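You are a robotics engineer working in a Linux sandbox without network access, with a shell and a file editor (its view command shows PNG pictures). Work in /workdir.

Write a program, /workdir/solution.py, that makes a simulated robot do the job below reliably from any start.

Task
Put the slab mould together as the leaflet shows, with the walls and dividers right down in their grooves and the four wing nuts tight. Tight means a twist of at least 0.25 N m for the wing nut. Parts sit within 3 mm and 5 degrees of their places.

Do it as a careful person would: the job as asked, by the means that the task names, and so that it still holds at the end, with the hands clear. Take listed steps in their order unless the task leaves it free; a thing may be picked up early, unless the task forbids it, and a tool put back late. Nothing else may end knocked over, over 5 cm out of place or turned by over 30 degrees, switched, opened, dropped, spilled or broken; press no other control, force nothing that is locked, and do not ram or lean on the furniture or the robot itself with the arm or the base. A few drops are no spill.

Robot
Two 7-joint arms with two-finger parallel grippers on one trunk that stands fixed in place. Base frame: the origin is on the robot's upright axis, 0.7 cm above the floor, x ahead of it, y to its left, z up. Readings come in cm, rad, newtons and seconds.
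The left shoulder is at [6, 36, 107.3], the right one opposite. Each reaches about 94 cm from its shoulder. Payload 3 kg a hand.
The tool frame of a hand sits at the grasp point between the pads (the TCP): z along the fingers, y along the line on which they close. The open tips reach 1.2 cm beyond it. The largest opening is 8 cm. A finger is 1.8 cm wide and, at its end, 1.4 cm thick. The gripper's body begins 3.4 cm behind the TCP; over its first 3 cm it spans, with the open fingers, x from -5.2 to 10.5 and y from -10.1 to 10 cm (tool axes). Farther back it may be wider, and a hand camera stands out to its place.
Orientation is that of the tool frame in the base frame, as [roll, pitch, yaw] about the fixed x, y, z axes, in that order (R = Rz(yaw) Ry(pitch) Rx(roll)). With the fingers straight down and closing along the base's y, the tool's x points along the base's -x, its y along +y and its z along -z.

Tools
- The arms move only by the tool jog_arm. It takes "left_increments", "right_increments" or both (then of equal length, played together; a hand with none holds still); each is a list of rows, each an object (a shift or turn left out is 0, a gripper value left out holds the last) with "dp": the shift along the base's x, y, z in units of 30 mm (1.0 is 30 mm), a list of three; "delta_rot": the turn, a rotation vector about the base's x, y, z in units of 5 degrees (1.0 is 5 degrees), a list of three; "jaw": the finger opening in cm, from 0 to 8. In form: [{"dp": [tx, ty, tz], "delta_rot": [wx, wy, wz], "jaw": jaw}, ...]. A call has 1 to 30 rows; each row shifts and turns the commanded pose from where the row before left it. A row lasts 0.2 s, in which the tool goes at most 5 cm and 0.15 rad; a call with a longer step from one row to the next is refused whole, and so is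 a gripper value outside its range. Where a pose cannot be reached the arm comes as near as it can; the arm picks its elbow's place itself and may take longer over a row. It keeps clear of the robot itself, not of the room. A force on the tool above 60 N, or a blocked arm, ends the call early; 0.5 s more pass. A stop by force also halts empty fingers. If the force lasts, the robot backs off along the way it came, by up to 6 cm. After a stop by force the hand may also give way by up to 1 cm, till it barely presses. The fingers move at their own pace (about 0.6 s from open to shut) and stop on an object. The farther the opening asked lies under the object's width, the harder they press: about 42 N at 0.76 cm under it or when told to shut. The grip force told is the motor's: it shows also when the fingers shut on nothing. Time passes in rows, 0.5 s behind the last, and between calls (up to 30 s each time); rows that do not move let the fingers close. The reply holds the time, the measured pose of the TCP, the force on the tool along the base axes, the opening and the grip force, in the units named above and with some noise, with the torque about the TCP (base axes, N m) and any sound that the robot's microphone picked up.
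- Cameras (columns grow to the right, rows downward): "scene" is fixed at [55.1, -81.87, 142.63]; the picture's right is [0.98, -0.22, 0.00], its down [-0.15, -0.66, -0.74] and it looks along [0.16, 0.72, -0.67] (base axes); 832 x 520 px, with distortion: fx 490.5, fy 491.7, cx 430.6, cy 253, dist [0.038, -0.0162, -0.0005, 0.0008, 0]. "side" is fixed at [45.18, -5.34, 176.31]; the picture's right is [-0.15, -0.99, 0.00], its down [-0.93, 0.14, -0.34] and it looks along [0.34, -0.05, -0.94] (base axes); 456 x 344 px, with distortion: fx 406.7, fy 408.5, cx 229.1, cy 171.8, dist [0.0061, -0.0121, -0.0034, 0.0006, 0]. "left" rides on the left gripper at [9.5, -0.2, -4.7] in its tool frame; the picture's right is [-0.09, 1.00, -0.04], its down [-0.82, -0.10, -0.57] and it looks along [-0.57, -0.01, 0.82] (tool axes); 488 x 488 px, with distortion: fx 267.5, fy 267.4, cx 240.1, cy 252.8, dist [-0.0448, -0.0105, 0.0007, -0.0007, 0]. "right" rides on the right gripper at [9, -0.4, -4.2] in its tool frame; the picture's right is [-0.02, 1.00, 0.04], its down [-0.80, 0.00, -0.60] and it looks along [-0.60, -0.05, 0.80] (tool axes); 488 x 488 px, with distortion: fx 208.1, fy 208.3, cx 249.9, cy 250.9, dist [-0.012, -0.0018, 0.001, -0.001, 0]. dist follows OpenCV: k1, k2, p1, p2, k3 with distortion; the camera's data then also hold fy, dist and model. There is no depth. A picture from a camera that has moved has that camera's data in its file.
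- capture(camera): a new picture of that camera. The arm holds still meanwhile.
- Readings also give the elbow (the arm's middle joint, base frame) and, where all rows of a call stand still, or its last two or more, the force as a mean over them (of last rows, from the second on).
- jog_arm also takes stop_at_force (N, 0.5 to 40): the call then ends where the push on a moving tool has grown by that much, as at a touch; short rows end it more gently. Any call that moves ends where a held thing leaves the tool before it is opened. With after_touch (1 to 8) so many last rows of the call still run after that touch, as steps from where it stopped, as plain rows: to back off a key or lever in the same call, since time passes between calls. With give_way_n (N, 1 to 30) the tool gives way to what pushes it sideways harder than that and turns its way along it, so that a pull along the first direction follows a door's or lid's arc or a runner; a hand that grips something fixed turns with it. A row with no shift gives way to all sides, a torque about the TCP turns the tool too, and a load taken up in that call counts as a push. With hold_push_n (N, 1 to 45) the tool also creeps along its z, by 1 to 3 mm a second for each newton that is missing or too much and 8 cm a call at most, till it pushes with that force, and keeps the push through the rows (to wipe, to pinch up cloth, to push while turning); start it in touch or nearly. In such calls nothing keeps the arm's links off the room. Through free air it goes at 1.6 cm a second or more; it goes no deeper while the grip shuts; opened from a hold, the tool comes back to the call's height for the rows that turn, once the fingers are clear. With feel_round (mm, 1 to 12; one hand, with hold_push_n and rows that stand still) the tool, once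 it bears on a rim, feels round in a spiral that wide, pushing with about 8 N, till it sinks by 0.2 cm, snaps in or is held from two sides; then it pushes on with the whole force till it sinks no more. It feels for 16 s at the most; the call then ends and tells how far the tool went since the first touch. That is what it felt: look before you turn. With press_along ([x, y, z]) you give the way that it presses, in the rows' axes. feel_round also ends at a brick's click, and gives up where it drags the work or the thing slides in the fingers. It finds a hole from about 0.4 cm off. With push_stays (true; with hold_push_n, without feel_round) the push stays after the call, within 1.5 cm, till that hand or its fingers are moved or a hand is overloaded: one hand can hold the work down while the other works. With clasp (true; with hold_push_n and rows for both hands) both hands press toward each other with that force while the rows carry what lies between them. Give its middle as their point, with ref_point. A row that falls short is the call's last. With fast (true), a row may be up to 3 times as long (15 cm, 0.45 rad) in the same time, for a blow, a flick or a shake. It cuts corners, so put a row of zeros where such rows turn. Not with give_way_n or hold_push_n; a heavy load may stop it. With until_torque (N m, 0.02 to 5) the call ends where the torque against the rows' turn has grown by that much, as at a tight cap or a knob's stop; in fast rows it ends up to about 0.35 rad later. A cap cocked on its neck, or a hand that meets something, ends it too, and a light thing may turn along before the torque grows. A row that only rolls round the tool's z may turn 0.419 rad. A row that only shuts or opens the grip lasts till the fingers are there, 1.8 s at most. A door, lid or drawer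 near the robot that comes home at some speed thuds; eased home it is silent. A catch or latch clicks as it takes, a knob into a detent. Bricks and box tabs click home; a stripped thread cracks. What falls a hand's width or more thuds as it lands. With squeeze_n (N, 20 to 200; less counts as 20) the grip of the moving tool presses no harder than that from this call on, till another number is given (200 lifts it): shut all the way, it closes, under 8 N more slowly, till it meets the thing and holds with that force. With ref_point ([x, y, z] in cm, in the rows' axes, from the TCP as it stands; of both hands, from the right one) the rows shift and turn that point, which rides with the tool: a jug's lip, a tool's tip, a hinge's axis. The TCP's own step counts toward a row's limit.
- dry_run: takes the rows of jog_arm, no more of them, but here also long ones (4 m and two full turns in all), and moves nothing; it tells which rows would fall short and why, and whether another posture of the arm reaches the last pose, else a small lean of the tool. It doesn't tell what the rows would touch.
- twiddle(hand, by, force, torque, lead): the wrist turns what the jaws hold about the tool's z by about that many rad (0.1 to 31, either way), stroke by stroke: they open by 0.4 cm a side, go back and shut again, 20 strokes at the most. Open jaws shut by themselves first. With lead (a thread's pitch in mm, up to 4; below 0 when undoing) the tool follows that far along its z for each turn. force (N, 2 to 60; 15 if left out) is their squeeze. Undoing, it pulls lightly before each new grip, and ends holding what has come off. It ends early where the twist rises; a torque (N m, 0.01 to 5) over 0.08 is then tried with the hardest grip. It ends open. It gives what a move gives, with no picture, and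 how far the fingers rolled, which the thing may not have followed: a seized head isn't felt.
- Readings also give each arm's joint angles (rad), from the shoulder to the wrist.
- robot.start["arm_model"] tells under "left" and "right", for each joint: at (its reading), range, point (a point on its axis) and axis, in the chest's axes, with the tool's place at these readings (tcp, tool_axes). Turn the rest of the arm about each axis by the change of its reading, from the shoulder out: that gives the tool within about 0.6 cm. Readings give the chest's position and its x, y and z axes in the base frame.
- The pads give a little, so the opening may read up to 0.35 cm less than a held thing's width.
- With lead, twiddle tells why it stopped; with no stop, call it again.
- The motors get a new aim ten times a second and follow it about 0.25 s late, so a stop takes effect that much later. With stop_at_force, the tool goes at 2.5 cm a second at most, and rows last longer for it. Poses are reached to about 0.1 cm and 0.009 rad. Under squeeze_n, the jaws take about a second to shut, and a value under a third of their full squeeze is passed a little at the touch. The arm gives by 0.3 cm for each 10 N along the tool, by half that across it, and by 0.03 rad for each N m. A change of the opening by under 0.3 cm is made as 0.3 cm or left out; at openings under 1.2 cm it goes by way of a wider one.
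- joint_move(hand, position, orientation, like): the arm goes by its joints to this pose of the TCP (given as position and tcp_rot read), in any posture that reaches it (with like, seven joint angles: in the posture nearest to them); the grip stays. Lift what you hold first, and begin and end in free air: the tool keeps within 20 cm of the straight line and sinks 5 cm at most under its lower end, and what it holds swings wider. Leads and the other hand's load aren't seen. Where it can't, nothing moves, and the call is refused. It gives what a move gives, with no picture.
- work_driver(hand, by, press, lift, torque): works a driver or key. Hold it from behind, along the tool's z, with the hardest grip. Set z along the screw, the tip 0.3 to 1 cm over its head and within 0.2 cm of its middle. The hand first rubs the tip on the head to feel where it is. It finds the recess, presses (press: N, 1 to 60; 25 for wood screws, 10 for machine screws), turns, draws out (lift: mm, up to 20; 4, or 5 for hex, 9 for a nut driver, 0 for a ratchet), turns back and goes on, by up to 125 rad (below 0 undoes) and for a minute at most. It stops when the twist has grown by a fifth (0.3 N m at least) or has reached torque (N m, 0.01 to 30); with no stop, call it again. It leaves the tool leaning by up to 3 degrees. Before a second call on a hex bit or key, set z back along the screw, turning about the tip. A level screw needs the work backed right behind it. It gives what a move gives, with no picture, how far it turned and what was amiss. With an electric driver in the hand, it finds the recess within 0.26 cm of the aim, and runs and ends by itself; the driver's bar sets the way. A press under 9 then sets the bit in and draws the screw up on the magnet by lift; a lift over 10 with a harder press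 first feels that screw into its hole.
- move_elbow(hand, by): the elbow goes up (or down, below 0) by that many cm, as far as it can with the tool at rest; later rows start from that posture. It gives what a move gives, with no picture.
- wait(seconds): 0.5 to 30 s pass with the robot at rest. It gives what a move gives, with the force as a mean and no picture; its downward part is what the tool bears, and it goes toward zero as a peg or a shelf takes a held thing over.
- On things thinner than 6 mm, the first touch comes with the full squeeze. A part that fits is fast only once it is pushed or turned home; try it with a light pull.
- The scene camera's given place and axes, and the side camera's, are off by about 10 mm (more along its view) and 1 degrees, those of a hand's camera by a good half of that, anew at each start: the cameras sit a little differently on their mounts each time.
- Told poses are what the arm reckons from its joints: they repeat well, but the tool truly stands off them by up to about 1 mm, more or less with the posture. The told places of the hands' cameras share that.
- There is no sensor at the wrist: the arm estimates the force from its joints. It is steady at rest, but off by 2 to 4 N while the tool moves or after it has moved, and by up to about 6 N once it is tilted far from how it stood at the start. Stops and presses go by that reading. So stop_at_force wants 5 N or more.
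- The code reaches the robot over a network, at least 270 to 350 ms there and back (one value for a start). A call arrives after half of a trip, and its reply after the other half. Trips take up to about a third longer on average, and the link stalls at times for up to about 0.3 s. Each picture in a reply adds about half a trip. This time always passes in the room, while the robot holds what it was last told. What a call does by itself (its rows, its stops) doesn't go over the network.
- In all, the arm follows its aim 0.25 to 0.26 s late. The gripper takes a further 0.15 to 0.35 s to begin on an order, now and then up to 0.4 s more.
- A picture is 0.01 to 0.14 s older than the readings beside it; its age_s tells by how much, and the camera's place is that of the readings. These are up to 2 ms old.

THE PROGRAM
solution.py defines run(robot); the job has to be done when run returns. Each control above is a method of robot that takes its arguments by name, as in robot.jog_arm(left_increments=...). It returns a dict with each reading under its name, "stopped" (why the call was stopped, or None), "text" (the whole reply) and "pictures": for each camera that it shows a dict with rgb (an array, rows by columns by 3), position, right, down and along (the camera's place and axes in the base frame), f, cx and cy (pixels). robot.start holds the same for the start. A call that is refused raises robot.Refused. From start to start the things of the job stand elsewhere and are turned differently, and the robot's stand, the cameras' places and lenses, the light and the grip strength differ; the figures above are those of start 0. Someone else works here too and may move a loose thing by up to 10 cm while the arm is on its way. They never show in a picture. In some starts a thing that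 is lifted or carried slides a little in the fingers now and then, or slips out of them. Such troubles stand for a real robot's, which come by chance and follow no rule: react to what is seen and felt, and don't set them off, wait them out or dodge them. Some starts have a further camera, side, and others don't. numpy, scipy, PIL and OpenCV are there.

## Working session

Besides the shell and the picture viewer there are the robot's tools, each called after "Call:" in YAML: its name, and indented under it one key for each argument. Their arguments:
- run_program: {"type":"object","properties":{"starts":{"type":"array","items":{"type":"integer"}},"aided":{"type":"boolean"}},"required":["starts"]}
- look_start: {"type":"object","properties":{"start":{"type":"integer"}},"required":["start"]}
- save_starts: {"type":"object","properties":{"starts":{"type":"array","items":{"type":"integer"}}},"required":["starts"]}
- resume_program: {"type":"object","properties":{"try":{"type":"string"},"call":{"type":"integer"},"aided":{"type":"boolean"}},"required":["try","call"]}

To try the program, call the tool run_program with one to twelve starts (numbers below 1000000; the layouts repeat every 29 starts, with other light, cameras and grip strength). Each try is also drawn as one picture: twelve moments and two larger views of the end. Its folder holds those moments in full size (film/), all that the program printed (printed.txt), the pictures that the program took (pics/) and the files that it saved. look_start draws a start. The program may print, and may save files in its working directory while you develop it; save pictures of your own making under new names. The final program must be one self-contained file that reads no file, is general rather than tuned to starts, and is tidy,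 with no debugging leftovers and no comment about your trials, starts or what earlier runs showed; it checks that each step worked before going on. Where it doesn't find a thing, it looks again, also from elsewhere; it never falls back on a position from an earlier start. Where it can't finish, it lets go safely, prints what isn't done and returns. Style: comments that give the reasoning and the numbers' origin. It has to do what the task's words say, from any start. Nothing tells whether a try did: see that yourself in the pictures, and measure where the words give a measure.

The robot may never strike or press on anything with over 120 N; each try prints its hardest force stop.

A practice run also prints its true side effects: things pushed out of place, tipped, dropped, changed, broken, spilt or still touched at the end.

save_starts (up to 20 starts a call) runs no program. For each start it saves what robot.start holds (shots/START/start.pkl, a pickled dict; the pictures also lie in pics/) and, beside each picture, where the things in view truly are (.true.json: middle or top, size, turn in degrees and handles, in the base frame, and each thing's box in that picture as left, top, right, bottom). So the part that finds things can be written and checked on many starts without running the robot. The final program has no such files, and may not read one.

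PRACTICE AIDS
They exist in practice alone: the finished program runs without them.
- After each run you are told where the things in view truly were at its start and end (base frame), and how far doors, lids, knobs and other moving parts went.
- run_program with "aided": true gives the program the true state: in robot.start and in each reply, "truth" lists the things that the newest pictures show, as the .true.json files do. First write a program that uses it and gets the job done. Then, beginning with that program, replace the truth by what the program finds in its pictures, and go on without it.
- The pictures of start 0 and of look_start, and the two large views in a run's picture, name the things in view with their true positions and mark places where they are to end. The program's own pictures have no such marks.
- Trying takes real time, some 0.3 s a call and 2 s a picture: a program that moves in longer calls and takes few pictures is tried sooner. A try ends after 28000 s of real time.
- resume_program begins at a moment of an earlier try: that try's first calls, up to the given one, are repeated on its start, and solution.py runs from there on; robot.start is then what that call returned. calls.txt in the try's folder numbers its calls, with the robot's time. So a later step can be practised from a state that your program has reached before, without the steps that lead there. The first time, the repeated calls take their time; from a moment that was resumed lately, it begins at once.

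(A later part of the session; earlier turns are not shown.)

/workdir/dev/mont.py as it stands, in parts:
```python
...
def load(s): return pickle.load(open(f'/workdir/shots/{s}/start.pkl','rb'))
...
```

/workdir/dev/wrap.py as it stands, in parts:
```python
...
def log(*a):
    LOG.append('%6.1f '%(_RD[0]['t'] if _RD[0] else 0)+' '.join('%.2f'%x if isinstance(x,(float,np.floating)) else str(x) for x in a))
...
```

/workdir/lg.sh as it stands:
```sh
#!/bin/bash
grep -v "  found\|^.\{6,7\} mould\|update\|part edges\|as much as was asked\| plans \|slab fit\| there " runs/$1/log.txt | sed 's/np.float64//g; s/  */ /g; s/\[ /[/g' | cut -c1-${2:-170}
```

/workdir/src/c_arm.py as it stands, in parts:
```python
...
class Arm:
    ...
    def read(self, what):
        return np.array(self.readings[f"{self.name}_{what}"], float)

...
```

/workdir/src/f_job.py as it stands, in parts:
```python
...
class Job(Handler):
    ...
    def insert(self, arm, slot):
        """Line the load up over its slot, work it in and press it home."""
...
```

Call:
run_program:
  starts: [87,91,94,96,98,99,100,106,107,112,114,115]
  aided: true

```text
start 87: the program ran to its end; ended at 2212 s after 964 calls; force stops 0; side effects: none; picture: runs/024_start87/film.png
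truly, at the start (base frame, cm): slab mould base middle [79.1, -11.7, 78.0], turned -94.0 degrees; long mould wall middle [77.3, 27.8, 76.9], turned 178.0 degrees; short mould wall middle [82.8, 17.3, 76.9], turned 178.0 degrees; long white divider middle [69.1, -29.7, 76.5], turned 174.0 degrees; short blue divider middle [68.3, -37.9, 76.5], turned 174.0 degrees; clamp bar middle [54.8, -27.5, 74.7], turned -95.0 degrees; long mould wall middle [77.1, 22.9, 76.9], turned 178.0 degrees; short mould wall middle [84.0, 12.2, 76.9], turned -2.0 degrees; long white divider middle [68.9, -32.5, 76.5], turned 174.0 degrees; short blue divider middle [67.9, -42.0, 76.5], turned 174.0 degrees; clamp bar middle [67.9, -49.0, 74.7], turned -180.0 degrees; wing nut middle [72.0, 19.4, 75.1], turned -122.0 degrees; wing nut middle [70.6, 11.0, 75.1], turned 134.0 degrees; wing nut middle [66.3, 19.0, 75.1], turned -110.0 degrees; wing nut middle [62.9, 9.3, 74.1], turned 156.0 degrees; divider board middle [68.2, -39.5, 74.4], turned -96.0 degrees
truly, at the end (base frame, cm): slab mould base middle [62.3, -9.7, 78.0], turned -94.0 degrees; long mould wall middle [70.4, -10.3, 77.7], turned 86.0 degrees; short mould wall middle [63.1, 1.3, 77.7], turned 176.0 degrees; long white divider middle [59.8, -9.6, 78.0], turned -94.0 degrees; short blue divider middle [62.0, -13.3, 78.0], turned 176.0 degrees; clamp bar middle [63.1, 1.3, 81.1], turned -4.0 degrees; long mould wall middle [54.2, -9.1, 77.7], turned -94.0 degrees; short mould wall middle [61.6, -20.8, 77.7], turned -4.0 degrees; long white divider middle [64.9, -9.9, 78.0], turned -94.0 degrees; short blue divider middle [62.6, -6.2, 78.0], turned 176.0 degrees; clamp bar middle [61.6, -20.7, 81.1], turned 176.0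 degrees; wing nut middle [51.5, -20.0, 82.8], turned -49.0 degrees; wing nut middle [53.1, 2.0, 82.8], turned 31.0 degrees; wing nut middle [73.2, 0.6, 82.8], turned 50.0 degrees; wing nut middle [71.6, -21.5, 82.8], turned -164.0 degrees; divider board middle [68.2, -39.5, 74.4], turned -96.0 degrees
Trying again: the wing nut has moved
Trying again: the fingers met something above the wing nut
Trying again: the wing nut slipped out of the fingers
Trying again: the fingers met something above the wing nut

start 91: the program ran to its end; ended at 2239 s after 938 calls; force stops 0; side effects: slab nut2 on the floor; picture: runs/024_start91/film.png
truly, at the start (base frame, cm): slab mould base middle [80.3, 2.0, 79.4], turned 174.0 degrees; long mould wall middle [82.5, 40.3, 78.3], turned 170.0 degrees; short mould wall middle [86.4, 29.5, 78.3], turned 170.0 degrees; long white divider middle [73.1, -18.4, 78.0], turned 180.0 degrees; short blue divider middle [72.5, -27.6, 78.0], turned 179.0 degrees; clamp bar middle [73.4, -33.9, 76.3], turned -180.0 degrees; long mould wall middle [81.7, 35.6, 78.3], turned 170.0 degrees; short mould wall middle [85.6, 24.8, 78.3], turned -10.0 degrees; long white divider middle [71.0, -22.8, 78.0], turned -166.0 degrees; short blue divider middle [74.2, -29.2, 78.0], turned 179.0 degrees; clamp bar middle [73.0, -38.4, 76.3], turned 180.0 degrees; wing nut middle [73.7, 30.8, 76.6], turned 38.0 degrees; wing nut middle [71.2, 27.0, 76.3], turned -44.0 degrees; wing nut middle [65.0, 33.4, 75.6], turned 163.0 degrees; wing nut middle [66.4, 22.6, 75.6], turned -106.0 degrees; wall board middle [81.2, 32.8, 75.9], turned -100.0 degrees
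truly, at the end (base frame, cm): slab mould base middle [66.4, -2.0, 79.4], turned -176.0 degrees; long mould wall middle [66.9, -9.8, 79.2], turned 4.0 degrees; short mould wall middle [77.1, -1.1, 79.2], turned 94.0 degrees; long white divider middle [66.6, -4.4, 79.4], turned -175.0 degrees; short blue divider middle [69.8, -1.6, 79.4], turned -86.0 degrees; clamp bar middle [77.1, -1.1, 82.5], turned -86.0 degrees; long mould wall middle [65.8, 5.9, 79.2], turned -176.0 degrees; short mould wall middle [55.7, -2.8, 79.2], turned -86.0 degrees; long white divider middle [66.2, 0.5, 79.4], turned -175.0 degrees; short blue divider middle [62.9, -2.2, 79.4], turned 95.0 degrees; clamp bar middle [55.7, -2.7, 82.4], turned -86.0 degrees; wing nut middle [76.3, 8.6, 84.1], turned 26.0 degrees; wing nut middle [54.9, 7.0, 84.1], turned 14.0 degrees; wing nut middle [36.5, 7.6, 1.9], turned -128.0 degrees; wing nut middle [56.4, -12.6, 84.1], turned -127.0 degrees; divider board middle [73.1, -28.0, 75.9], turned -90.0 degrees
Trying again: the blue divider has moved
Trying again: the wing nut slipped out of the fingers
Trying again: the fingers missed the wing nut
Trying again: no wing nut is to be seen
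Trying again: no wing nut is to be seen
Trying again: no wing nut is to be seen
Trying again: no wing nut is to be seen
Trying again: no wing nut is to be seen
Trying again: no wing nut is to be seen

start 94: the program ran to its end; ended at 2155 s after 984 calls; force stops 0; side effects: none; picture: runs/024_start94/film.png
truly, at the start (base frame, cm): slab mould base middle [80.9, -4.6, 79.0], turned 83.0 degrees; long mould wall middle [77.2, 32.0, 77.8], turned 173.0 degrees; short mould wall middle [82.0, 20.5, 77.8], turned 173.0 degrees; long white divider middle [71.7, -25.3, 77.5], turned 164.0 degrees; short blue divider middle [68.6, -33.1, 77.5], turned 164.0 degrees; clamp bar middle [67.5, -44.1, 75.6], turned 157.0 degrees; long mould wall middle [76.6, 26.9, 77.8], turned 173.0 degrees; short mould wall middle [81.4, 15.4, 77.8], turned -7.0 degrees; long white divider middle [70.3, -30.7, 77.5], turned 164.0 degrees; short blue divider middle [68.8, -37.4, 77.5], turned 158.0 degrees; clamp bar middle [61.1, -46.5, 75.6], turned 149.0 degrees; wing nut middle [70.3, 20.5, 76.0], turned -70.0 degrees; wing nut middle [67.2, 17.6, 76.0], turned -18.0 degrees; wing nut middle [61.1, 20.7, 75.7], turned -34.0 degrees; wing nut middle [62.1, 14.0, 74.9], turned -143.0 degrees; wall board middle [76.2, 23.8, 75.2], turned -97.0 degrees
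truly, at the end (base frame, cm): slab mould base middle [64.9, -2.8, 79.0], turned 83.0 degrees; long mould wall middle [73.4, -3.9, 78.7], turned 83.0 degrees; short mould wall middle [66.5, 8.7, 78.7], turned 173.0 degrees; long white divider middle [62.4, -2.5, 79.0], turned -97.0 degrees; short blue divider middle [65.5, 0.8, 79.0], turned 173.0 degrees; clamp bar middle [63.5, -14.3, 82.3], turned 173.0 degrees; long mould wall middle [56.5, -1.7, 78.7], turned -97.0 degrees; short mould wall middle [63.6, -14.4, 78.7], turned -7.0 degrees; long white divider middle [67.7, -3.2, 79.0], turned -97.0 degrees; short blue divider middle [64.6, -6.5, 79.0], turned 172.0 degrees; clamp bar middle [66.4, 8.7, 82.3], turned 173.0 degrees; wing nut middle [53.0, -13.0, 84.0], turned 152.0 degrees; wing nut middle [55.8, 10.0, 84.0], turned 61.0 degrees; wing nut middle [74.0, -15.6, 84.0], turned 99.0 degrees; wing nut middle [76.9, 7.4, 84.0], turned 155.0 degrees; divider board middle [68.7, -36.4, 75.2], turned -106.0 degrees
Trying again: the right hand did not arrive: stopped in row 1 (right hand): the held thing left the tool; the commanded pose is now the measured one

start 96: the program ran to its end; ended at 2525 s after 1057 calls; force stops 1, the hardest at 60 N; side effects: none; picture: runs/024_start96/film.png
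truly, at the start (base frame, cm): slab mould base middle [77.8, 0.1, 79.5], turned -90.0 degrees; long mould wall middle [79.2, 39.7, 78.4], turned 179.0 degrees; short mould wall middle [86.2, 27.6, 78.4], turned -179.0 degrees; long white divider middle [70.6, -18.3, 78.1], turned 164.0 degrees; short blue divider middle [72.4, -27.2, 78.1], turned 174.0 degrees; clamp bar middle [72.8, -34.9, 76.4], turned 169.0 degrees; long mould wall middle [79.1, 35.0, 78.4], turned 179.0 degrees; short mould wall middle [84.6, 24.9, 78.4], turned -1.0 degrees; long white divider middle [72.9, -23.2, 78.1], turned 174.0 degrees; short blue divider middle [70.7, -29.2, 78.1], turned 176.0 degrees; clamp bar middle [71.1, -39.1, 76.4], turned 174.0 degrees; wing nut middle [71.3, 28.9, 76.7], turned -141.0 degrees; wing nut middle [71.8, 21.4, 75.7], turned -89.0 degrees; wing nut middle [63.0, 33.4, 75.7], turned -1.0 degrees; wing nut middle [61.5, 23.3, 75.7], turned 157.0 degrees; divider board middle [72.3, -28.7, 76.0], turned -96.0 degrees
truly, at the end (base frame, cm): slab mould base middle [67.9, -0.2, 79.5], turned -90.0 degrees; long mould wall middle [75.8, -0.2, 79.3], turned 90.0 degrees; short mould wall middle [68.0, 10.6, 79.3], turned 180.0 degrees; long white divider middle [65.4, -0.1, 79.5], turned -90.0 degrees; short blue divider middle [67.9, 3.3, 79.5], turned 180.0 degrees; clamp bar middle [67.9, 10.5, 82.5], turned 180.0 degrees; long mould wall middle [60.0, -0.1, 79.3], turned -90.0 degrees; short mould wall middle [67.8, -10.9, 79.3], turned 0.0 degrees; long white divider middle [70.4, -0.1, 79.5], turned -91.0 degrees; short blue divider middle [67.9, -3.6, 79.5], turned 180.0 degrees; clamp bar middle [67.8, -10.9, 82.5], turned 180.0 degrees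; wing nut middle [58.1, -10.8, 84.1], turned -50.0 degrees; wing nut middle [77.7, -10.9, 84.2], turned 55.0 degrees; wing nut middle [58.2, 10.6, 84.1], turned 159.0 degrees; wing nut middle [77.8, 10.5, 84.2], turned 96.0 degrees; divider board middle [72.3, -28.7, 76.0], turned -96.0 degrees
Trying again: found no way to move the short wall
Trying again: the fingers met something above the wing nut
Trying again: the fingers met something above the wing nut
Trying again: the fingers met something above the wing nut
Trying again: the fingers met something above the wing nut
Trying again: the fingers met something above the wing nut
Trying again: the fingers met something above the wing nut

start 98: the program ran to its end; ended at 2348 s after 1020 calls; force stops 0; side effects: none; picture: runs/024_start98/film.png
truly, at the start (base frame, cm): slab mould base middle [81.6, 3.6, 79.5], turned -86.0 degrees; long mould wall middle [75.4, 39.4, 78.4], turned -172.0 degrees; short mould wall middle [82.4, 30.4, 78.4], turned -172.0 degrees; long white divider middle [81.8, -19.0, 78.0], turned 169.0 degrees; short blue divider middle [82.6, -26.7, 78.0], turned 161.0 degrees; clamp bar middle [78.1, -36.8, 76.3], turned 167.0 degrees; long mould wall middle [76.1, 34.8, 78.4], turned -172.0 degrees; short mould wall middle [83.1, 25.8, 78.4], turned 8.0 degrees; long white divider middle [79.6, -23.3, 78.0], turned 161.0 degrees; short blue divider middle [79.6, -32.6, 78.0], turned 168.0 degrees; clamp bar middle [77.9, -40.3, 76.3], turned 168.0 degrees; wing nut middle [69.4, 30.8, 76.7], turned -27.0 degrees; wing nut middle [72.0, 25.6, 76.7], turned -96.0 degrees; wing nut middle [63.1, 25.7, 76.4], turned 161.0 degrees; wing nut middle [61.6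, 21.5, 75.7], turned 169.0 degrees; divider board middle [80.1, -30.2, 76.0], turned -102.0 degrees
truly, at the end (base frame, cm): slab mould base middle [67.4, -0.7, 79.5], turned -87.0 degrees; long mould wall middle [75.2, -0.3, 79.2], turned 93.0 degrees; short mould wall middle [66.8, 9.9, 79.2], turned -177.0 degrees; long white divider middle [69.8, -0.6, 79.5], turned -87.0 degrees; short blue divider middle [67.2, 2.6, 79.5], turned 3.0 degrees; clamp bar middle [68.0, -11.2, 82.5], turned -177.0 degrees; long mould wall middle [59.6, -1.1, 79.2], turned -87.0 degrees; short mould wall middle [67.9, -11.3, 79.2], turned 3.0 degrees; long white divider middle [64.9, -0.8, 79.5], turned -87.0 degrees; short blue divider middle [67.5, -4.1, 79.5], turned -177.0 degrees; clamp bar middle [66.8, 9.9, 82.5], turned -177.0 degrees; wing nut middle [76.5, 10.5, 84.1], turned 49.0 degrees; wing nut middle [58.3, -11.8, 84.1], turned 42.0 degrees; wing nut middle [77.7, -10.7, 84.1], turned -175.0 degrees; wing nut middle [57.1, 9.4, 84.1], turned 46.0 degrees; wall board middle [76.5, 32.0, 76.0], turned -82.0 degrees
Trying again: the blue divider has moved
Trying again: the clamp bar has moved
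Trying again: the left hand did not arrive: stopped in row 3 (left hand): the held thing left the tool; the commanded pose is now the measured one

start 99: the program ran to its end; ended at 2152 s after 917 calls; force stops 0; side effects: none; picture: runs/024_start99/film.png
truly, at the start (base frame, cm): slab mould base middle [75.2, -1.3, 78.2], turned -105.0 degrees; long mould wall middle [72.8, 36.0, 77.1], turned -177.0 degrees; short mould wall middle [78.9, 26.7, 77.1], turned -177.0 degrees; long white divider middle [72.8, -21.6, 76.8], turned 176.0 degrees; short blue divider middle [71.0, -29.0, 76.8], turned 176.0 degrees; clamp bar middle [70.8, -38.4, 75.1], turned -6.0 degrees; long mould wall middle [73.1, 31.4, 77.1], turned -177.0 degrees; short mould wall middle [78.8, 24.0, 77.1], turned 2.0 degrees; long white divider middle [70.8, -25.7, 76.8], turned -2.0 degrees; short blue divider middle [71.1, -35.5, 76.8], turned 177.0 degrees; clamp bar middle [71.7, -43.3, 75.1], turned -179.0 degrees; wing nut middle [68.5, 25.8, 75.5], turned 175.0 degrees; wing nut middle [68.6, 20.1, 75.5], turned -173.0 degrees; wing nut middle [59.5, 23.9, 75.2], turned 1.0 degrees; wing nut middle [59.4, 20.3, 75.2], turned -48.0 degrees; wall board middle [73.2, 28.6, 74.8], turned -87.0 degrees
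truly, at the end (base frame, cm): slab mould base middle [64.1, -1.3, 78.2], turned -105.0 degrees; long mould wall middle [71.5, -3.3, 78.0], turned 75.0 degrees; short mould wall middle [66.8, 8.8, 78.0], turned 165.0 degrees; long white divider middle [66.4, -1.9, 78.2], turned -105.0 degrees; short blue divider middle [64.9, 1.9, 78.2], turned 166.0 degrees; clamp bar middle [66.8, 8.8, 81.1], turned -15.0 degrees; long mould wall middle [56.7, 0.7, 78.0], turned -105.0 degrees; short mould wall middle [61.4, -11.4, 78.0], turned -15.0 degrees; long white divider middle [61.8, -0.7, 78.2], turned 75.0 degrees; short blue divider middle [63.2, -4.5, 78.2], turned 166.0 degrees; clamp bar middle [61.4, -11.4, 81.1], turned -15.0 degrees; wing nut middle [52.2, -8.9, 82.7], turned -162.0 degrees; wing nut middle [76.0, 6.3, 82.7], turned -165.0 degrees; wing nut middle [70.7, -13.8, 82.7], turned 111.0 degrees; wing nut middle [57.5, 11.2, 82.7], turned 32.0 degrees; wall board middle [73.1, 29.0, 74.8], turned -86.0 degrees
Trying again: the left hand did not arrive: stopped in row 7 (left hand): the arm was blocked (forearm on something outside); the commanded pose is now the measured one

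start 100: the program ran to its end; ended at 2452 s after 1031 calls; force stops 1, the hardest at 141 N; side effects: none; picture: runs/024_start100/film.png
truly, at the start (base frame, cm): slab mould base middle [76.8, 4.7, 78.6], turned -163.0 degrees; long mould wall middle [77.3, 41.8, 77.5], turned 179.0 degrees; short mould wall middle [82.8, 31.8, 77.5], turned 179.0 degrees; long white divider middle [73.1, -17.6, 77.1], turned -165.0 degrees; short blue divider middle [73.3, -24.2, 77.1], turned 180.0 degrees; clamp bar middle [76.4, -31.4, 75.4], turned -163.0 degrees; long mould wall middle [77.2, 37.1, 77.5], turned 179.0 degrees; short mould wall middle [82.7, 29.1, 77.5], turned -2.0 degrees; long white divider middle [74.3, -20.1, 77.1], turned -164.0 degrees; short blue divider middle [76.5, -27.8, 77.1], turned -164.0 degrees; clamp bar middle [79.7, -34.3, 75.4], turned -165.0 degrees; wing nut middle [70.9, 31.0, 75.8], turned 117.0 degrees; wing nut middle [71.0, 23.4, 74.8], turned 75.0 degrees; wing nut middle [64.7, 33.6, 75.8], turned 103.0 degrees; wing nut middle [60.1, 29.1, 74.8], turned -45.0 degrees; divider board middle [75.8, -25.4, 75.1], turned -74.0 degrees
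truly, at the end (base frame, cm): slab mould base middle [65.2, -3.5, 78.6], turned -162.0 degrees; long mould wall middle [67.6, -10.9, 78.3], turned 18.0 degrees; short mould wall middle [75.3, -0.2, 78.3], turned 108.0 degrees; long white divider middle [65.9, -5.8, 78.6], turned -162.0 degrees; short blue divider middle [61.9, -4.6, 78.6], turned -73.0 degrees; clamp bar middle [55.1, -6.7, 81.6], turned -72.0 degrees; long mould wall middle [62.8, 4.0, 78.3], turned -162.0 degrees; short mould wall middle [55.1, -6.8, 78.3], turned -72.0 degrees; long white divider middle [64.4, -1.2, 78.6], turned -162.0 degrees; short blue divider middle [68.4, -2.4, 78.6], turned -72.0 degrees; clamp bar middle [75.3, -0.2, 81.6], turned -72.0 degrees; wing nut middle [52.1, 2.5, 83.2], turned -61.0 degrees; wing nut middle [72.3, 9.1, 83.2], turned 137.0 degrees; wing nut middle [58.0, -16.0, 83.2], turned -46.0 degrees; wing nut middle [78.3, -9.5, 83.2], turned -148.0 degrees; wall board middle [77.5, 34.2, 75.1], turned -91.0 degrees
Trying again: the fingers met something above the wing nut
Trying again: the fingers met something above the wing nut
Trying again: the fingers met something above the wing nut
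Trying again: the fingers met something above the wing nut
Trying again: the fingers met something above the wing nut
Trying again: the fingers met something above the wing nut
Trying again: the left hand did not arrive: stopped in row 1 (left hand): the force on the tool passed its limit at 141 N (the readings are from after the stop); the commanded pose is now the measured one

start 106: the program ran to its end; ended at 1021 s after 447 calls; force stops 0; side effects: none; picture: runs/024_start106/film.png
truly, at the start (base frame, cm): slab mould base middle [77.7, -8.9, 78.7], turned -86.0 degrees; long mould wall middle [69.4, 29.3, 77.6], turned -173.0 degrees; short mould wall middle [76.2, 21.9, 77.6], turned -173.0 degrees; long white divider middle [70.6, -27.5, 77.3], turned -173.0 degrees; short blue divider middle [73.4, -37.0, 77.3], turned 166.0 degrees; clamp bar middle [72.3, -45.5, 75.6], turned -179.0 degrees; long mould wall middle [70.0, 24.5, 77.6], turned -173.0 degrees; short mould wall middle [76.9, 15.3, 77.6], turned 7.0 degrees; long white divider middle [73.2, -33.0, 77.3], turned -176.0 degrees; short blue divider middle [73.6, -41.0, 77.3], turned -177.0 degrees; clamp bar middle [74.1, -49.1, 75.6], turned -177.0 degrees; wing nut middle [63.3, 18.7, 76.0], turned 163.0 degrees; wing nut middle [66.8, 14.5, 75.7], turned -111.0 degrees; wing nut middle [58.7, 18.8, 76.0], turned 131.0 degrees; wing nut middle [58.7, 13.6, 76.0], turned 21.0 degrees; wall board middle [70.3, 21.7, 75.3], turned -83.0 degrees
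truly, at the end (base frame, cm): slab mould base middle [65.8, -7.0, 78.7], turned -86.0 degrees; long mould wall middle [57.9, -7.5, 78.5], turned -86.0 degrees; short mould wall middle [66.5, -17.7, 78.5], turned 4.0 degrees; long white divider middle [63.3, -7.0, 78.7], turned -86.0 degrees; short blue divider middle [66.0, -10.4, 78.7], turned -176.0 degrees; clamp bar middle [66.5, -17.6, 81.8], turned -176.0 degrees; long mould wall middle [73.7, -6.4, 78.5], turned 94.0 degrees; short mould wall middle [65.1, 3.8, 78.5], turned -176.0 degrees; long white divider middle [68.3, -6.7, 78.7], turned -86.0 degrees; short blue divider middle [65.6, -3.4, 78.7], turned -176.0 degrees; clamp bar middle [65.1, 3.8, 81.8], turned -176.0 degrees; wing nut middle [56.7, -18.3, 83.5], turned -179.0 degrees; wing nut middle [66.7, 14.4, 75.7], turned -111.0 degrees; wing nut middle [58.7, 18.8, 76.0], turned 131.0 degrees; wing nut middle [58.7, 13.6, 76.0], turned 21.0 degrees; wall board middle [70.4, 21.7, 75.3], turned -83.0 degrees
Trying again: no free way for the right hand
Trying again: no free way for the right hand
Trying again: no free way for the right hand
Trying again: no free way for the right hand
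Trying again: no free way for the right hand
Trying again: no free way for the right hand
Trying again: no free way for the right hand
Trying again: no free way for the right hand
Trying again: no free way for the right hand

start 107: the program ran to its end; ended at 2530 s after 1037 calls; force stops 0; side effects: none; picture: runs/024_start107/film.png
truly, at the start (base frame, cm): slab mould base middle [82.0, 2.3, 79.0], turned -85.0 degrees; long mould wall middle [76.4, 40.0, 77.9], turned -178.0 degrees; short mould wall middle [82.6, 30.1, 77.9], turned -178.0 degrees; long white divider middle [80.3, -18.3, 77.6], turned -175.0 degrees; short blue divider middle [81.0, -26.4, 77.6], turned -175.0 degrees; clamp bar middle [81.6, -34.3, 75.8], turned -175.0 degrees; long mould wall middle [75.8, 37.2, 77.9], turned -179.0 degrees; short mould wall middle [82.8, 25.2, 77.9], turned 2.0 degrees; long white divider middle [82.0, -22.9, 77.6], turned -170.0 degrees; short blue divider middle [80.4, -28.5, 77.6], turned -176.0 degrees; clamp bar middle [73.9, -38.9, 75.8], turned 0.0 degrees; wing nut middle [71.8, 29.0, 76.2], turned 97.0 degrees; wing nut middle [70.1, 24.5, 76.2], turned -170.0 degrees; wing nut middle [66.3, 30.1, 75.9], turned -100.0 degrees; wing nut middle [61.3, 21.7, 75.2], turned 59.0 degrees; wall board middle [76.7, 32.2, 75.5], turned -88.0 degrees
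truly, at the end (base frame, cm): slab mould base middle [67.7, 1.5, 79.0], turned -89.0 degrees; long mould wall middle [59.7, 1.4, 78.8], turned -89.0 degrees; short mould wall middle [67.5, 12.5, 78.8], turned -179.0 degrees; long white divider middle [65.2, 1.5, 79.0], turned -89.0 degrees; short blue divider middle [67.6, 5.0, 79.0], turned -178.0 degrees; clamp bar middle [67.9, -9.3, 82.1], turned -179.0 degrees; long mould wall middle [75.7, 1.7, 78.8], turned 91.0 degrees; short mould wall middle [67.9, -9.4, 78.8], turned 1.0 degrees; long white divider middle [70.2, 1.6, 79.0], turned -89.0 degrees; short blue divider middle [67.8, -2.0, 79.0], turned 1.0 degrees; clamp bar middle [67.6, 12.4, 82.1], turned 1.0 degrees; wing nut middle [57.9, -9.5, 83.8], turned 75.0 degrees; wing nut middle [57.6, 12.3, 83.8], turned 74.0 degrees; wing nut middle [77.5, 12.6, 83.8], turned -66.0 degrees; wing nut middle [77.9, -9.2, 83.8], turned 70.0 degrees; wall board middle [76.7, 32.5, 75.5], turned -88.0 degrees
Trying again: the blue divider has moved
Trying again: the blue divider has moved
Trying again: the blue divider has moved
Trying again: the fingers met something above the wing nut
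Trying again: the fingers met something above the wing nut

start 112: the program ran to its end; ended at 1055 s after 374 calls; force stops 0; side effects: none; picture: runs/024_start112/film.png
truly, at the start (base frame, cm): slab mould base middle [81.5, 0.1, 78.0], turned 169.0 degrees; long mould wall middle [76.8, 34.7, 76.9], turned -172.0 degrees; short mould wall middle [82.3, 26.8, 76.9], turned 7.0 degrees; long white divider middle [79.3, -24.6, 76.5], turned -7.0 degrees; short blue divider middle [78.7, -31.3, 76.5], turned 176.0 degrees; clamp bar middle [75.5, -38.5, 74.7], turned 174.0 degrees; long mould wall middle [75.6, 31.6, 76.9], turned -173.0 degrees; short mould wall middle [82.9, 21.8, 76.9], turned 7.0 degrees; long white divider middle [78.1, -28.5, 76.5], turned 173.0 degrees; short blue divider middle [77.5, -33.7, 76.5], turned 180.0 degrees; clamp bar middle [77.8, -44.0, 74.7], turned 176.0 degrees; wing nut middle [68.1, 24.9, 75.1], turned -20.0 degrees; wing nut middle [70.3, 18.6, 75.1], turned 94.0 degrees; wing nut middle [62.9, 24.3, 74.8], turned -141.0 degrees; wing nut middle [65.0, 21.4, 74.8], turned 32.0 degrees; wall board middle [76.0, 28.6, 74.4], turned -83.0 degrees
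truly, at the end (base frame, cm): slab mould base middle [64.8, 2.6, 77.9], turned 174.0 degrees; long mould wall middle [64.3, -3.2, 76.0], turned -5.0 degrees; short mould wall middle [82.3, 26.8, 76.9], turned 7.0 degrees; long white divider middle [79.3, -24.6, 76.5], turned -7.0 degrees; short blue divider middle [78.7, -31.3, 76.5], turned 176.0 degrees; clamp bar middle [75.5, -38.5, 74.7], turned 174.0 degrees; long mould wall middle [65.6, 10.9, 77.6], turned 174.0 degrees; short mould wall middle [82.9, 21.8, 76.9], turned 7.0 degrees; long white divider middle [78.1, -28.5, 76.5], turned 173.0 degrees; short blue divider middle [77.5, -33.7, 76.5], turned 180.0 degrees; clamp bar middle [77.8, -44.0, 74.7], turned 176.0 degrees; wing nut middle [68.1, 24.9, 75.1], turned -20.0 degrees; wing nut middle [70.3, 18.6, 75.1], turned 94.0 degrees; wing nut middle [63.0, 24.4, 74.8], turned -141.0 degrees; wing nut middle [65.1, 21.5, 74.8], turned 32.0 degrees; wall board middle [76.0, 28.6, 74.4], turned -83.0 degrees
Trying again: the left hand did not arrive: stopped in row 4 (left hand): the held thing left the tool; the commanded pose is now the measured one
Trying again: the long wall is not in its place
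Trying again: the fingers met something above the long wall
Trying again: the left hand did not arrive: stopped in row 3 (left hand): the held thing left the tool; the commanded pose is now the measured one
Trying again: the long wall has moved
Trying again: the long wall is not in its place
Trying again: row 1 steps farther than a row can; nothing moved
Trying again: the right hand did not arrive: stopped in row 5 (right hand): the held thing left the tool; the commanded pose is now the measured one
Trying again: no long wall is to be seen

start 114: the program ran to its end; ended at 3970 s after 1738 calls; force stops 0; side effects: none; picture: runs/024_start114/film.png
truly, at the start (base frame, cm): slab mould base middle [82.3, -10.4, 78.8], turned 6.0 degrees; long mould wall middle [80.5, 28.6, 77.7], turned -169.0 degrees; short mould wall middle [88.0, 19.9, 77.7], turned -169.0 degrees; long white divider middle [82.6, -30.9, 77.4], turned -179.0 degrees; short blue divider middle [82.8, -38.9, 77.4], turned -179.0 degrees; clamp bar middle [82.9, -46.7, 75.7], turned -179.0 degrees; long mould wall middle [81.4, 23.9, 77.7], turned -169.0 degrees; short mould wall middle [89.0, 15.2, 77.7], turned 11.0 degrees; long white divider middle [83.5, -36.4, 77.4], turned -180.0 degrees; short blue divider middle [82.8, -42.9, 77.4], turned -179.0 degrees; clamp bar middle [83.0, -50.9, 75.7], turned -179.0 degrees; wing nut middle [77.1, 18.0, 75.8], turned 96.0 degrees; wing nut middle [78.4, 12.1, 75.8], turned -100.0 degrees; wing nut middle [69.7, 16.7, 76.1], turned -170.0 degrees; wing nut middle [69.4, 11.9, 75.8], turned 64.0 degrees; wall board middle [82.0, 21.1, 75.3], turned -79.0 degrees
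truly, at the end (base frame, cm): slab mould base middle [68.9, -6.3, 78.8], turned 16.0 degrees; long mould wall middle [71.0, -13.9, 78.6], turned 16.0 degrees; short mould wall middle [79.2, -3.4, 78.6], turned 106.0 degrees; long white divider middle [69.6, -8.6, 78.8], turned -164.0 degrees; short blue divider middle [65.7, -7.2, 78.8], turned -74.0 degrees; clamp bar middle [58.6, -9.2, 81.9], turned -74.0 degrees; long mould wall middle [66.8, 1.2, 78.6], turned -164.0 degrees; short mould wall middle [58.6, -9.2, 78.6], turned -74.0 degrees; long white divider middle [68.3, -3.9, 78.8], turned -164.0 degrees; short blue divider middle [72.3, -5.3, 78.8], turned -74.0 degrees; clamp bar middle [79.2, -3.4, 81.9], turned -74.0 degrees; wing nut middle [61.2, -18.7, 83.5], turned -175.0 degrees; wing nut middle [59.6, -13.1, 83.5], turned 105.0 degrees; wing nut middle [55.9, 0.2, 83.5], turned 165.0 degrees; wing nut middle [76.5, 6.0, 83.5], turned -154.0 degrees; divider board middle [82.8, -40.5, 75.3], turned -89.0 degrees
Trying again: the left hand did not arrive: stopped in row 6 (left hand): the held thing left the tool; the commanded pose is now the measured one
Trying again: the left hand did not arrive: stopped in row 7 (left hand): the held thing left the tool; the commanded pose is now the measured one

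start 115: the program ran to its end; ended at 1049 s after 407 calls; force stops 0; side effects: none; picture: runs/024_start115/film.png
truly, at the start (base frame, cm): slab mould base middle [79.7, 7.3, 79.0], turned -90.0 degrees; long mould wall middle [77.6, 43.1, 77.9], turned 174.0 degrees; short mould wall middle [82.3, 32.5, 77.9], turned 174.0 degrees; long white divider middle [79.6, -20.0, 77.5], turned -178.0 degrees; short blue divider middle [79.8, -24.4, 77.5], turned 177.0 degrees; clamp bar middle [80.5, -33.9, 75.8], turned -180.0 degrees; long mould wall middle [77.1, 38.3, 77.9], turned 174.0 degrees; short mould wall middle [81.8, 27.7, 77.9], turned -6.0 degrees; long white divider middle [80.9, -22.0, 77.5], turned -179.0 degrees; short blue divider middle [81.1, -30.1, 77.5], turned -178.0 degrees; clamp bar middle [81.3, -38.1, 75.8], turned -179.0 degrees; wing nut middle [70.9, 34.9, 76.2], turned 47.0 degrees; wing nut middle [70.0, 31.0, 76.2], turned -45.0 degrees; wing nut middle [66.1, 35.1, 76.2], turned -143.0 degrees; wing nut middle [62.1, 25.8, 75.1], turned 174.0 degrees; wall board middle [76.8, 35.4, 75.5], turned -96.0 degrees
truly, at the end (base frame, cm): slab mould base middle [67.7, 1.4, 79.0], turned -90.0 degrees; long mould wall middle [78.4, 47.1, 75.5], turned 174.0 degrees; short mould wall middle [82.3, 32.5, 77.9], turned 174.0 degrees; long white divider middle [79.6, -20.0, 77.5], turned -178.0 degrees; short blue divider middle [79.8, -24.4, 77.5], turned 177.0 degrees; clamp bar middle [80.5, -33.9, 75.8], turned -180.0 degrees; long mould wall middle [75.6, 1.3, 78.7], turned 90.0 degrees; short mould wall middle [81.8, 27.7, 77.9], turned -6.0 degrees; long white divider middle [80.9, -22.0, 77.5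], turned -179.0 degrees; short blue divider middle [81.1, -30.1, 77.5], turned -178.0 degrees; clamp bar middle [81.3, -38.1, 75.8], turned -179.0 degrees; wing nut middle [70.9, 34.9, 76.2], turned 47.0 degrees; wing nut middle [70.0, 31.0, 76.2], turned -45.0 degrees; wing nut middle [66.1, 35.1, 76.2], turned -143.0 degrees; wing nut middle [62.1, 25.8, 75.1], turned 174.0 degrees; wall board middle [76.8, 35.4, 75.5], turned -96.0 degrees
Trying again: the left hand did not arrive: stopped in row 5 (left hand): the held thing left the tool; the commanded pose is now the measured one
Trying again: no long wall is to be seen
Trying again: no long wall is to be seen
Trying again: no long wall is to be seen
Trying again: no long wall is to be seen
Trying again: no long wall is to be seen
Trying again: no long wall is to be seen
Trying again: no long wall is to be seen
Trying again: no long wall is to be seen
```

```bash
cd /workdir && ls -d runs/024* | tr '\n' ' '; for r in runs/024*; do echo "== $r $(grep -c ' pick ' $r/log.txt) picks; $(grep -c DONE $r/log.txt) done; $(grep CHECKPOINT $r/log.txt | tail -1 | cut -c1-60)"; grep "NUT\|FELT" $r/log.txt | sed 's/  */ /g' | awk '{$1="";printf "%s;", $0}' | cut -c1-400; echo; done
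```

```text
runs/024_start100 runs/024_start106 runs/024_start107 runs/024_start112 runs/024_start114 runs/024_start115 runs/024_start87 runs/024_start91 runs/024_start94 runs/024_start96 runs/024_start98 runs/024_start99 == runs/024_start100 24 picks; 1 done; 2406.0 CHECKPOINT 1012 nut_step cpu 195
 NUT [-11. -10.] right 241 True; NUT [-11. 10.] right 132 True; NUT [11. 10.] left 258 True; NUT [ 11. -10.] right 179 True; NUT [-11. -10.] right 11 True; NUT [-11. 10.] right 1 True; NUT [11. 10.] left 7 True; NUT [ 11. -10.] right 26 True;

== runs/024_start106 11 picks; 1 done; 1021.3 CHECKPOINT 447 nut_step cpu 88

== runs/024_start107 23 picks; 1 done; 2499.6 CHECKPOINT 1022 nut_step cpu 368
 NUT [-11. 10.] right 492 True; NUT [ 11. -10.] left 472 True; NUT [11. 10.] left 74 True; NUT [-11. -10.] right 75 True; NUT [-11. 10.] right 2 True; NUT [ 11. -10.] left 7 True; NUT [11. 10.] right 12 True; NUT [-11. -10.] right 8 True;

== runs/024_start112 8 picks; 1 done;  963.2 CHECKPOINT 339 ('long wall',) cpu 189
 FELT long wall [-0.01 0.26];

== runs/024_start114 72 picks; 1 done; 3924.8 CHECKPOINT 1717 nut_step cpu 204
 FELT long wall [-0.18 -0.41];

== runs/024_start115 2 picks; 1 done;  955.9 CHECKPOINT 371 ('long wall',) cpu 101

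== runs/024_start87 22 picks; 1 done; 2174.0 CHECKPOINT 947 nut_step cpu 119
 NUT [-11. 10.] right 406 True; NUT [ 11. -10.] left 332 True; NUT [11. 10.] left 142 True; NUT [-11. -10.] right 77 True; NUT [-11. 10.] right 25 True; NUT [ 11. -10.] right 5 True; NUT [11. 10.] right 3 True; NUT [-11. -10.] right 27 True;

== runs/024_start91 18 picks; 1 done; 2148.4 CHECKPOINT 902 nut_step cpu 197

== runs/024_start94 21 picks; 1 done; 2119.1 CHECKPOINT 967 nut_step cpu 131
 NUT [-12. 11.] right 225 True; NUT [ 12. -11.] left 228 True; NUT [12. 11.] left 189 True; NUT [-12. -11.] right 64 True; NUT [-12. 11.] right 8 True; NUT [ 12. -11.] left 27 True; NUT [12. 11.] left 12 True; NUT [-12. -11.] right 17 True;

== runs/024_start96 25 picks; 1 done; 2489.8 CHECKPOINT 1040 nut_step cpu 247
 NUT [-11. 10.] right 373 True; NUT [ 11. -10.] left 311 True; NUT [11. 10.] left 200 True; NUT [-11. -10.] right 82 True; NUT [-11. 10.] right 61 True; NUT [ 11. -10.] left 3 True; NUT [11. 10.] left 13 True; NUT [-11. -10.] right 3 True; NUT [-11. 10.] right 3 True;

== runs/024_start98 19 picks; 1 done; 2310.3 CHECKPOINT 1003 nut_step cpu 136
 NUT [-11. 10.] right 696 True; NUT [ 11. -10.] left 715 True; NUT [11. 10.] left 59 True; NUT [-11. -10.] right 54 True; NUT [-11. 10.] left 11 True; NUT [ 11. -10.] left 7 True; NUT [11. 10.] left 2 True; NUT [-11. -10.] right 4 True;

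== runs/024_start99 19 picks; 1 done; 2111.3 CHECKPOINT 898 nut_step cpu 156
 NUT [-10. 9.] right 346 True; NUT [10. -9.] left 352 True; NUT [10. 9.] left 101 True; NUT [-10. -9.] right 176 True; NUT [-10. 9.] right 11 True; NUT [10. -9.] left 40 True; NUT [10. 9.] left 31 True; NUT [-10. -9.] right 8 True;
```

```bash
cd /workdir && cat > dev/drops.py <<'EOF'
import sys,pickle,glob,re,numpy as np
sys.path.insert(0,'/workdir'); np.set_printoptions(suppress=True,precision=1,linewidth=200)
for r in sorted(glob.glob('/workdir/runs/'+sys.argv[1])):
    try: C=pickle.load(open(r+'/shots.pkl','rb'))[1]['calls']
    except Exception: continue
    L=open(r+'/log.txt').read().split('\n'); picks=[(float(l.split()[0]),l) for l in L if ' pick ' in l]
    for l in L:
        if 'TROUBLE' in l and ('left the tool' in l or 'slipped' in l):
            t=float(l.split()[0]); tp,p=[x for x in picks if x[0]<t][-1]
            cs=[c for c in C if tp<c[1]<=t+.06 and c[2]==p.split()[2]]
            g=next(i for i,c in enumerate(cs) if c[3]==1 and i and c[9]<cs[i-1][9]-.15)
            d=next((c for c in cs if c[5] and 'left the' in c[5]),cs[-1])
            print(r.split('/')[-1],'t',t,re.sub(' +',' ',p)[7:110],'| after grip %.0fs'%(d[1]-cs[g][1]),'moved',d[6][:3,3]-cs[g][6][:3,3])
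EOF
python3 dev/drops.py '024*'; python3 dev/drops.py '01[2-9]*'
```

```text
024_start112 t 366.3 pick left long wall [78.1 34.9 79.4] y8 tilt0 off [-1.3 0. 2.53] open 1.45 cost 20.95 | after grip 9s moved [ 0.  -0.   6.1]
024_start112 t 625.9 pick left long wall [76.9 34.7 78.5] y8 tilt0 off [0. 0. 1.63] open 2.61 cost 3.36 | after grip 9s moved [-0.  -0.   7.3]
024_start112 t 963.2 pick right long wall [63.9 -6.5 79.6] y173 tilt0 off [-0. -0. 1.63] open 2.61 cost 1.74 | after grip 8s moved [-0.1 -0.  10.6]
024_start114 t 270.1 pick left long wall [80.4 28.6 79.1] y11 tilt0 off [0. 0. 1.47] open 2.54 cost 22.71 | after grip 10s moved [-0.4 -0.8 11.7]
024_start114 t 1119.7 pick left wing nut [69.7 16.7 76.4] y11 tilt0 off [0. 0. 0.4] open 2.83 cost 1.71 | after grip 4s moved [-0.9 -3.8 10.7]
024_start115 t 264.2 pick left long wall [77.6 43. 79.2] y-6 tilt0 off [0. 0. 1.48] open 2.55 cost 3.76 | after grip 9s moved [-0.1 -0.1 11.8]
024_start87 t 1575.0 pick left wing nut [78. 19.1 75.7] y-67 tilt15 off [0.28 0.51 0.3 ] open 4.69 cost 4.71 | after grip 8s moved [-2.9  2.7  2.4]
024_start91 t 1251.8 pick left wing nut [65.6 22.8 77.2] y-15 tilt10 off [-0.01 1.44 0.9 ] open 5.34 cost 18.51 | after grip 6s moved [ 4.5 15.7  3.3]
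024_start94 t 653.6 pick right white divider [ 74. -26. 78.7] y-16 tilt10 off [-2.41 -0. 1.33] open 1.81 cost 3.70 | after grip 5s moved [ 0.  -0.   5.4]
024_start98 t 1701.8 pick left wing nut [63. 26.1 77.3] y-108 tilt15 off [-0.2 0.89 0.3 ] open 4.79 cost 4.81 | after grip 10s moved [3.3 1.9 4.5]
014_start11 t 613.0 pick left short wall [83.1 25.8 79.7] y8 tilt0 off [0. 0. 1.44] open 2.53 cost 2.05 | after grip 6s moved [-0.   0.   7.7]
014_start15 t 564.2 pick right white divider [ 77.1 -18.7 78.5] y-12 tilt0 off [0. 0. 1.27] open 1.80 cost 1.71 | after grip 4s moved [0.  0.1 7.3]
014_start15 t 820.1 pick right blue divider [ 76.1 -24.4 78.6] y-15 tilt0 off [0. 0. 1.27] open 1.80 cost 1.71 | after grip 6s moved [-5.  17.1 12. ]
014_start2 t 436.1 pick left short wall [83.7 20.1 79.7] y-178 tilt10 off [0. 0. 1.52] open 2.56 cost 2.90 | after grip 6s moved [-0.   0.  11.8]
```

```bash
cd /workdir && ./lg.sh 024_start112 200 | sed -n '4,200p' | grep -v "hover error\|elbow" | head -75
```

```text
 139.3 CHECKPOINT 56 pull_base cpu 20
 139.3 pull [81.47 0.19] -> [65.47 -3.81] spin 20.00 cost 2.83 beyond -1.02 inside 9.34 []
 211.9 CHECKPOINT 76 pull_base cpu 23
 211.9 pull [81.15 0.18] -> [65.15 2.18] spin 5.00 cost 2.89 beyond -1.10 inside 8.87 []
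 261.5 pulled None [array([1.3, 0.4, -2.5]), array([0.9, 2.8, 0.2])]
 289.6 CHECKPOINT 99 ('long wall',) cpu 27
 321.9 pick left long wall [78.1 34.9 79.4] y8 tilt0 off [-1.3 0. 2.53] open 1.45 cost 20.95
 357.0 left 0.01 grip 1.17 span 1.21 dz -0.03 [-0.2 0.5 2.2]
 357.0 vantage [65.8 -7.6 90.7] y90 tilt44 0.03
 366.3 STOP left stopped in row 4 (left hand): the held thing left the tool; the commanded pose is now the measured one [-0.3 0.7 -0.3] 
 366.3 TROUBLE the left hand did not arrive: stopped in row 4 (left hand): the held thing left the tool; the commanded pose is now the measured one
 366.3 CHECKPOINT 112 ('long wall',) cpu 70
 378.6 shove long wall 15.10 ('[59.8 29.8 78. ] y-83 tilt0', array([6.65, 0.8 ]))
 425.6 CHECKPOINT 123 ('long wall',) cpu 110
 454.1 pick left long wall [82.1 32.3 79.4] y7 tilt0 off [0. 0. 2.53] open 1.61 cost 11.98
 476.2 left -0.02 grip 1.17 span 1.21 dz -0.03 [0.2 2.2 1.2]
 476.2 vantage [65.8 -7.6 90.7] y90 tilt44 0.03
 482.9 in hand [-0.01 -0.07 0.21] [-0. -0.3 0.02] shares [0.87, 0.81] arms [-0.15 0.2 0.19] views [43, 44]
 488.6 in hand [0.12 -0.05 0.06] [-0. 0.72 0.01] shares [0.68, 0.64] arms [0.03 0.22 0.13] views [45, 46]
 491.5 in hand [0.06 -0.03 -0.19] [0. -0.38 -0.01] shares [0.76, 0.67] arms [-0.26 -0.09 0.13] views [47, 48]
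 494.3 in hand [0.01 -0.01 0.02] [0. 0.33 0.08] shares [0.73, 0.66] arms [-0.21 0.01 0.02] views [49, 50]
 508.5 in hand [-0.19 -0.05 -0. ] [-0. -0.25 0. ] shares [0.53, 0.49] arms [0.15 0.29 -0.12] views [51, 52]
 508.5 entered [0.29 0.38] off [-0. 3.29] [0.32 0.18 0.05] [-0.5 1.1 3. ]
 519.8 in hand [0.2 -0.07 0.03] [0. -0.35 -0.05] shares [0.75, 0.7] arms [-0.19 0.11 0.11] views [53, 54]
 519.8 entered [1.01 0.58] off [-0.16 0.96] [-0.2 -0.92 0.21] [0.8 2.5 1.7]
 524.0 pressed -0.27 [-0.6 -3.5 10.5]
 528.0 in hand [-0.31 -0.05 -0.47] [0. 0.98 0.01] shares [0.32, 0.3] arms [-0.1 -0.1 0. ] views [55, 56]
 528.0 SEATED long wall [-0.49 -2.09 -0.46] [-0. 0.98 0.1 ]
 528.0 TROUBLE the long wall is not in its place
 528.0 CHECKPOINT 163 ('long wall',) cpu 140
 554.9 pick right long wall [64.4 12.3 79.3] y174 tilt0 off [1.27 -0. 1.89] open 2.62 cost 3.50
 569.9 TROUBLE the fingers met something above the long wall
 569.9 CHECKPOINT 175 ('long wall',) cpu 151
 599.2 pick left long wall [76.9 34.7 78.5] y8 tilt0 off [0. 0. 1.63] open 2.61 cost 3.36
 616.5 left -0.04 grip 1.22 span 1.21 dz 0.01 [-0.4 2.5 -0.8]
 616.5 vantage [63.2 -25.3 91. ] y90 tilt44 0.03
 625.9 STOP left stopped in row 3 (left hand): the held thing left the tool; the commanded pose is now the measured one [-0.2 1.9 0.3] 
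 625.9 TROUBLE the left hand did not arrive: stopped in row 3 (left hand): the held thing left the tool; the commanded pose is now the measured one
 625.9 CHECKPOINT 193 ('long wall',) cpu 162
 640.3 pick left long wall [64.6 12.3 79.7] y-6 tilt0 off [-0.03 -0. 1.86] open 2.62 cost 1.71
 646.6 TROUBLE the long wall has moved
 646.6 CHECKPOINT 201 ('long wall',) cpu 165
 746.8 pick left long wall [76.9 34.7 78.5] y-172 tilt0 off [0. 0. 1.63] open 2.61 cost 2.23
 759.3 left 0.01 grip 1.22 span 1.21 dz 0.06 [-0.8 0.2 0.3]
 759.3 vantage [63.7 -23.9 90.7] y90 tilt44 0.03
 776.4 in hand [0.06 0.05 0.09] [0. 0.15 0. ] shares [0.89, 0.83] arms [-0.02 0.08 0.17] views [89, 90]
 782.1 in hand [-0.15 0.05 -0.01] [0. -0.79 -0.06] shares [0.65, 0.59] arms [0.04 0.3 0.16] views [91, 92]
 784.6 in hand [-0. 0.05 -0.02] [0. 0.03 -0.06] shares [0.6, 0.54] arms [0.08 0.35 0.19] views [93, 94]
 787.3 in hand [-0.25 0.04 -0.03] [-0. 0.08 -0.04] shares [0.71, 0.65] arms [-0.31 0.18 0.19] views [95, 96]
 797.8 in hand [0.21 0.05 -0.06] [0. 0.89 -0. ] shares [0.71, 0.65] arms [-0.02 0.1 -0.1 ] views [97, 98]
 797.8 entered [0.29 0.46] off [-0.11 -0.25] [-0.67 0.36 0.84] [-1.7 4.9 0.9]
 807.4 in hand [-0.13 0.06 0.01] [0. -0.38 -0.06] shares [0.77, 0.69] arms [-0.13 0.27 0.04] views [99, 100]
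 807.4 entered [0.65 0.4 ] off [-0.14 -0.26] [0.02 -0.53 -0.64] [-0.7 0.7 1.1]
 811.5 pressed 0.10 [-0.9 0.4 0.4]
 814.9 in hand [0.12 -0.11 0.2 ] [0. -0.78 -0.17] shares [0.79, 0.75] arms [0.04 0.53 0.05] views [101, 102]
 814.9 SEATED long wall [-0.03 -0.27 0.2 ] [-0. -0.78 -0.44]
 842.6 FELT long wall [-0.01 0.26]
 842.6 TROUBLE the long wall is not in its place
 842.6 CHECKPOINT 289 ('long wall',) cpu 179
 864.2 pick right long wall [63.9 -6.5 79.9] y-7 tilt0 off [0.02 -0. 1.82] open 2.61 cost 1.71
 876.8 left 0.05 grip 1.22 span 1.21 dz 0.04 [-1.1 0. 0.5]
 876.8 vantage [54.3 22.3 89.9] y-45 tilt44 0.02
 895.0 in hand [-0.37 0.05 -0.07] [0. -0.01 0.04] shares [0.79, 0.88] arms [0.27 -0.19 -0.42] views [107, 108]
 899.7 in hand [0.27 0.05 0.23] [-0. 0.12 -0.02] shares [0.8, 0.75] arms [0.01 0.18 -0.13] views [109, 110]
 902.6 in hand [-0.02 0.04 0.08] [-0. 0.06 -0.05] shares [0.82, 0.76] arms [-0. 0.26 -0.01] views [111, 112]
 905.6 in hand [0.02 -0.05 -0.04] [0. -0.17 0. ] shares [0.83, 0.76] arms [-0.01 0.25 -0.06] views [113, 114]
 909.8 TROUBLE row 1 steps farther than a row can; nothing moved
 909.8 CHECKPOINT 319 ('long wall',) cpu 186
 925.3 set down [63.9 -6.5 79.9] y-7 tilt1 left 0.62 [0.4 2.5 0.3]
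 942.7 pick right long wall [63.9 -6.5 79.6] y173 tilt0 off [-0. -0. 1.63] open 2.61 cost 1.74
 955.1 left -0.03 grip 1.22 span 1.21 dz 0.00 [-2.2 0.7 0.7]
 955.1 vantage [66.1 29.9 90.4] y-90 tilt44 0.03
 963.2 STOP right stopped in row 5 (right hand): the held thing left the tool; the commanded pose is now the measured one [0.3 1.4 0.2] 
 963.2 TROUBLE the right hand did not arrive: stopped in row 5 (right hand): the held thing left the tool; the commanded pose is now the measured one
 963.2 CHECKPOINT 339 ('long wall',) cpu 189
```

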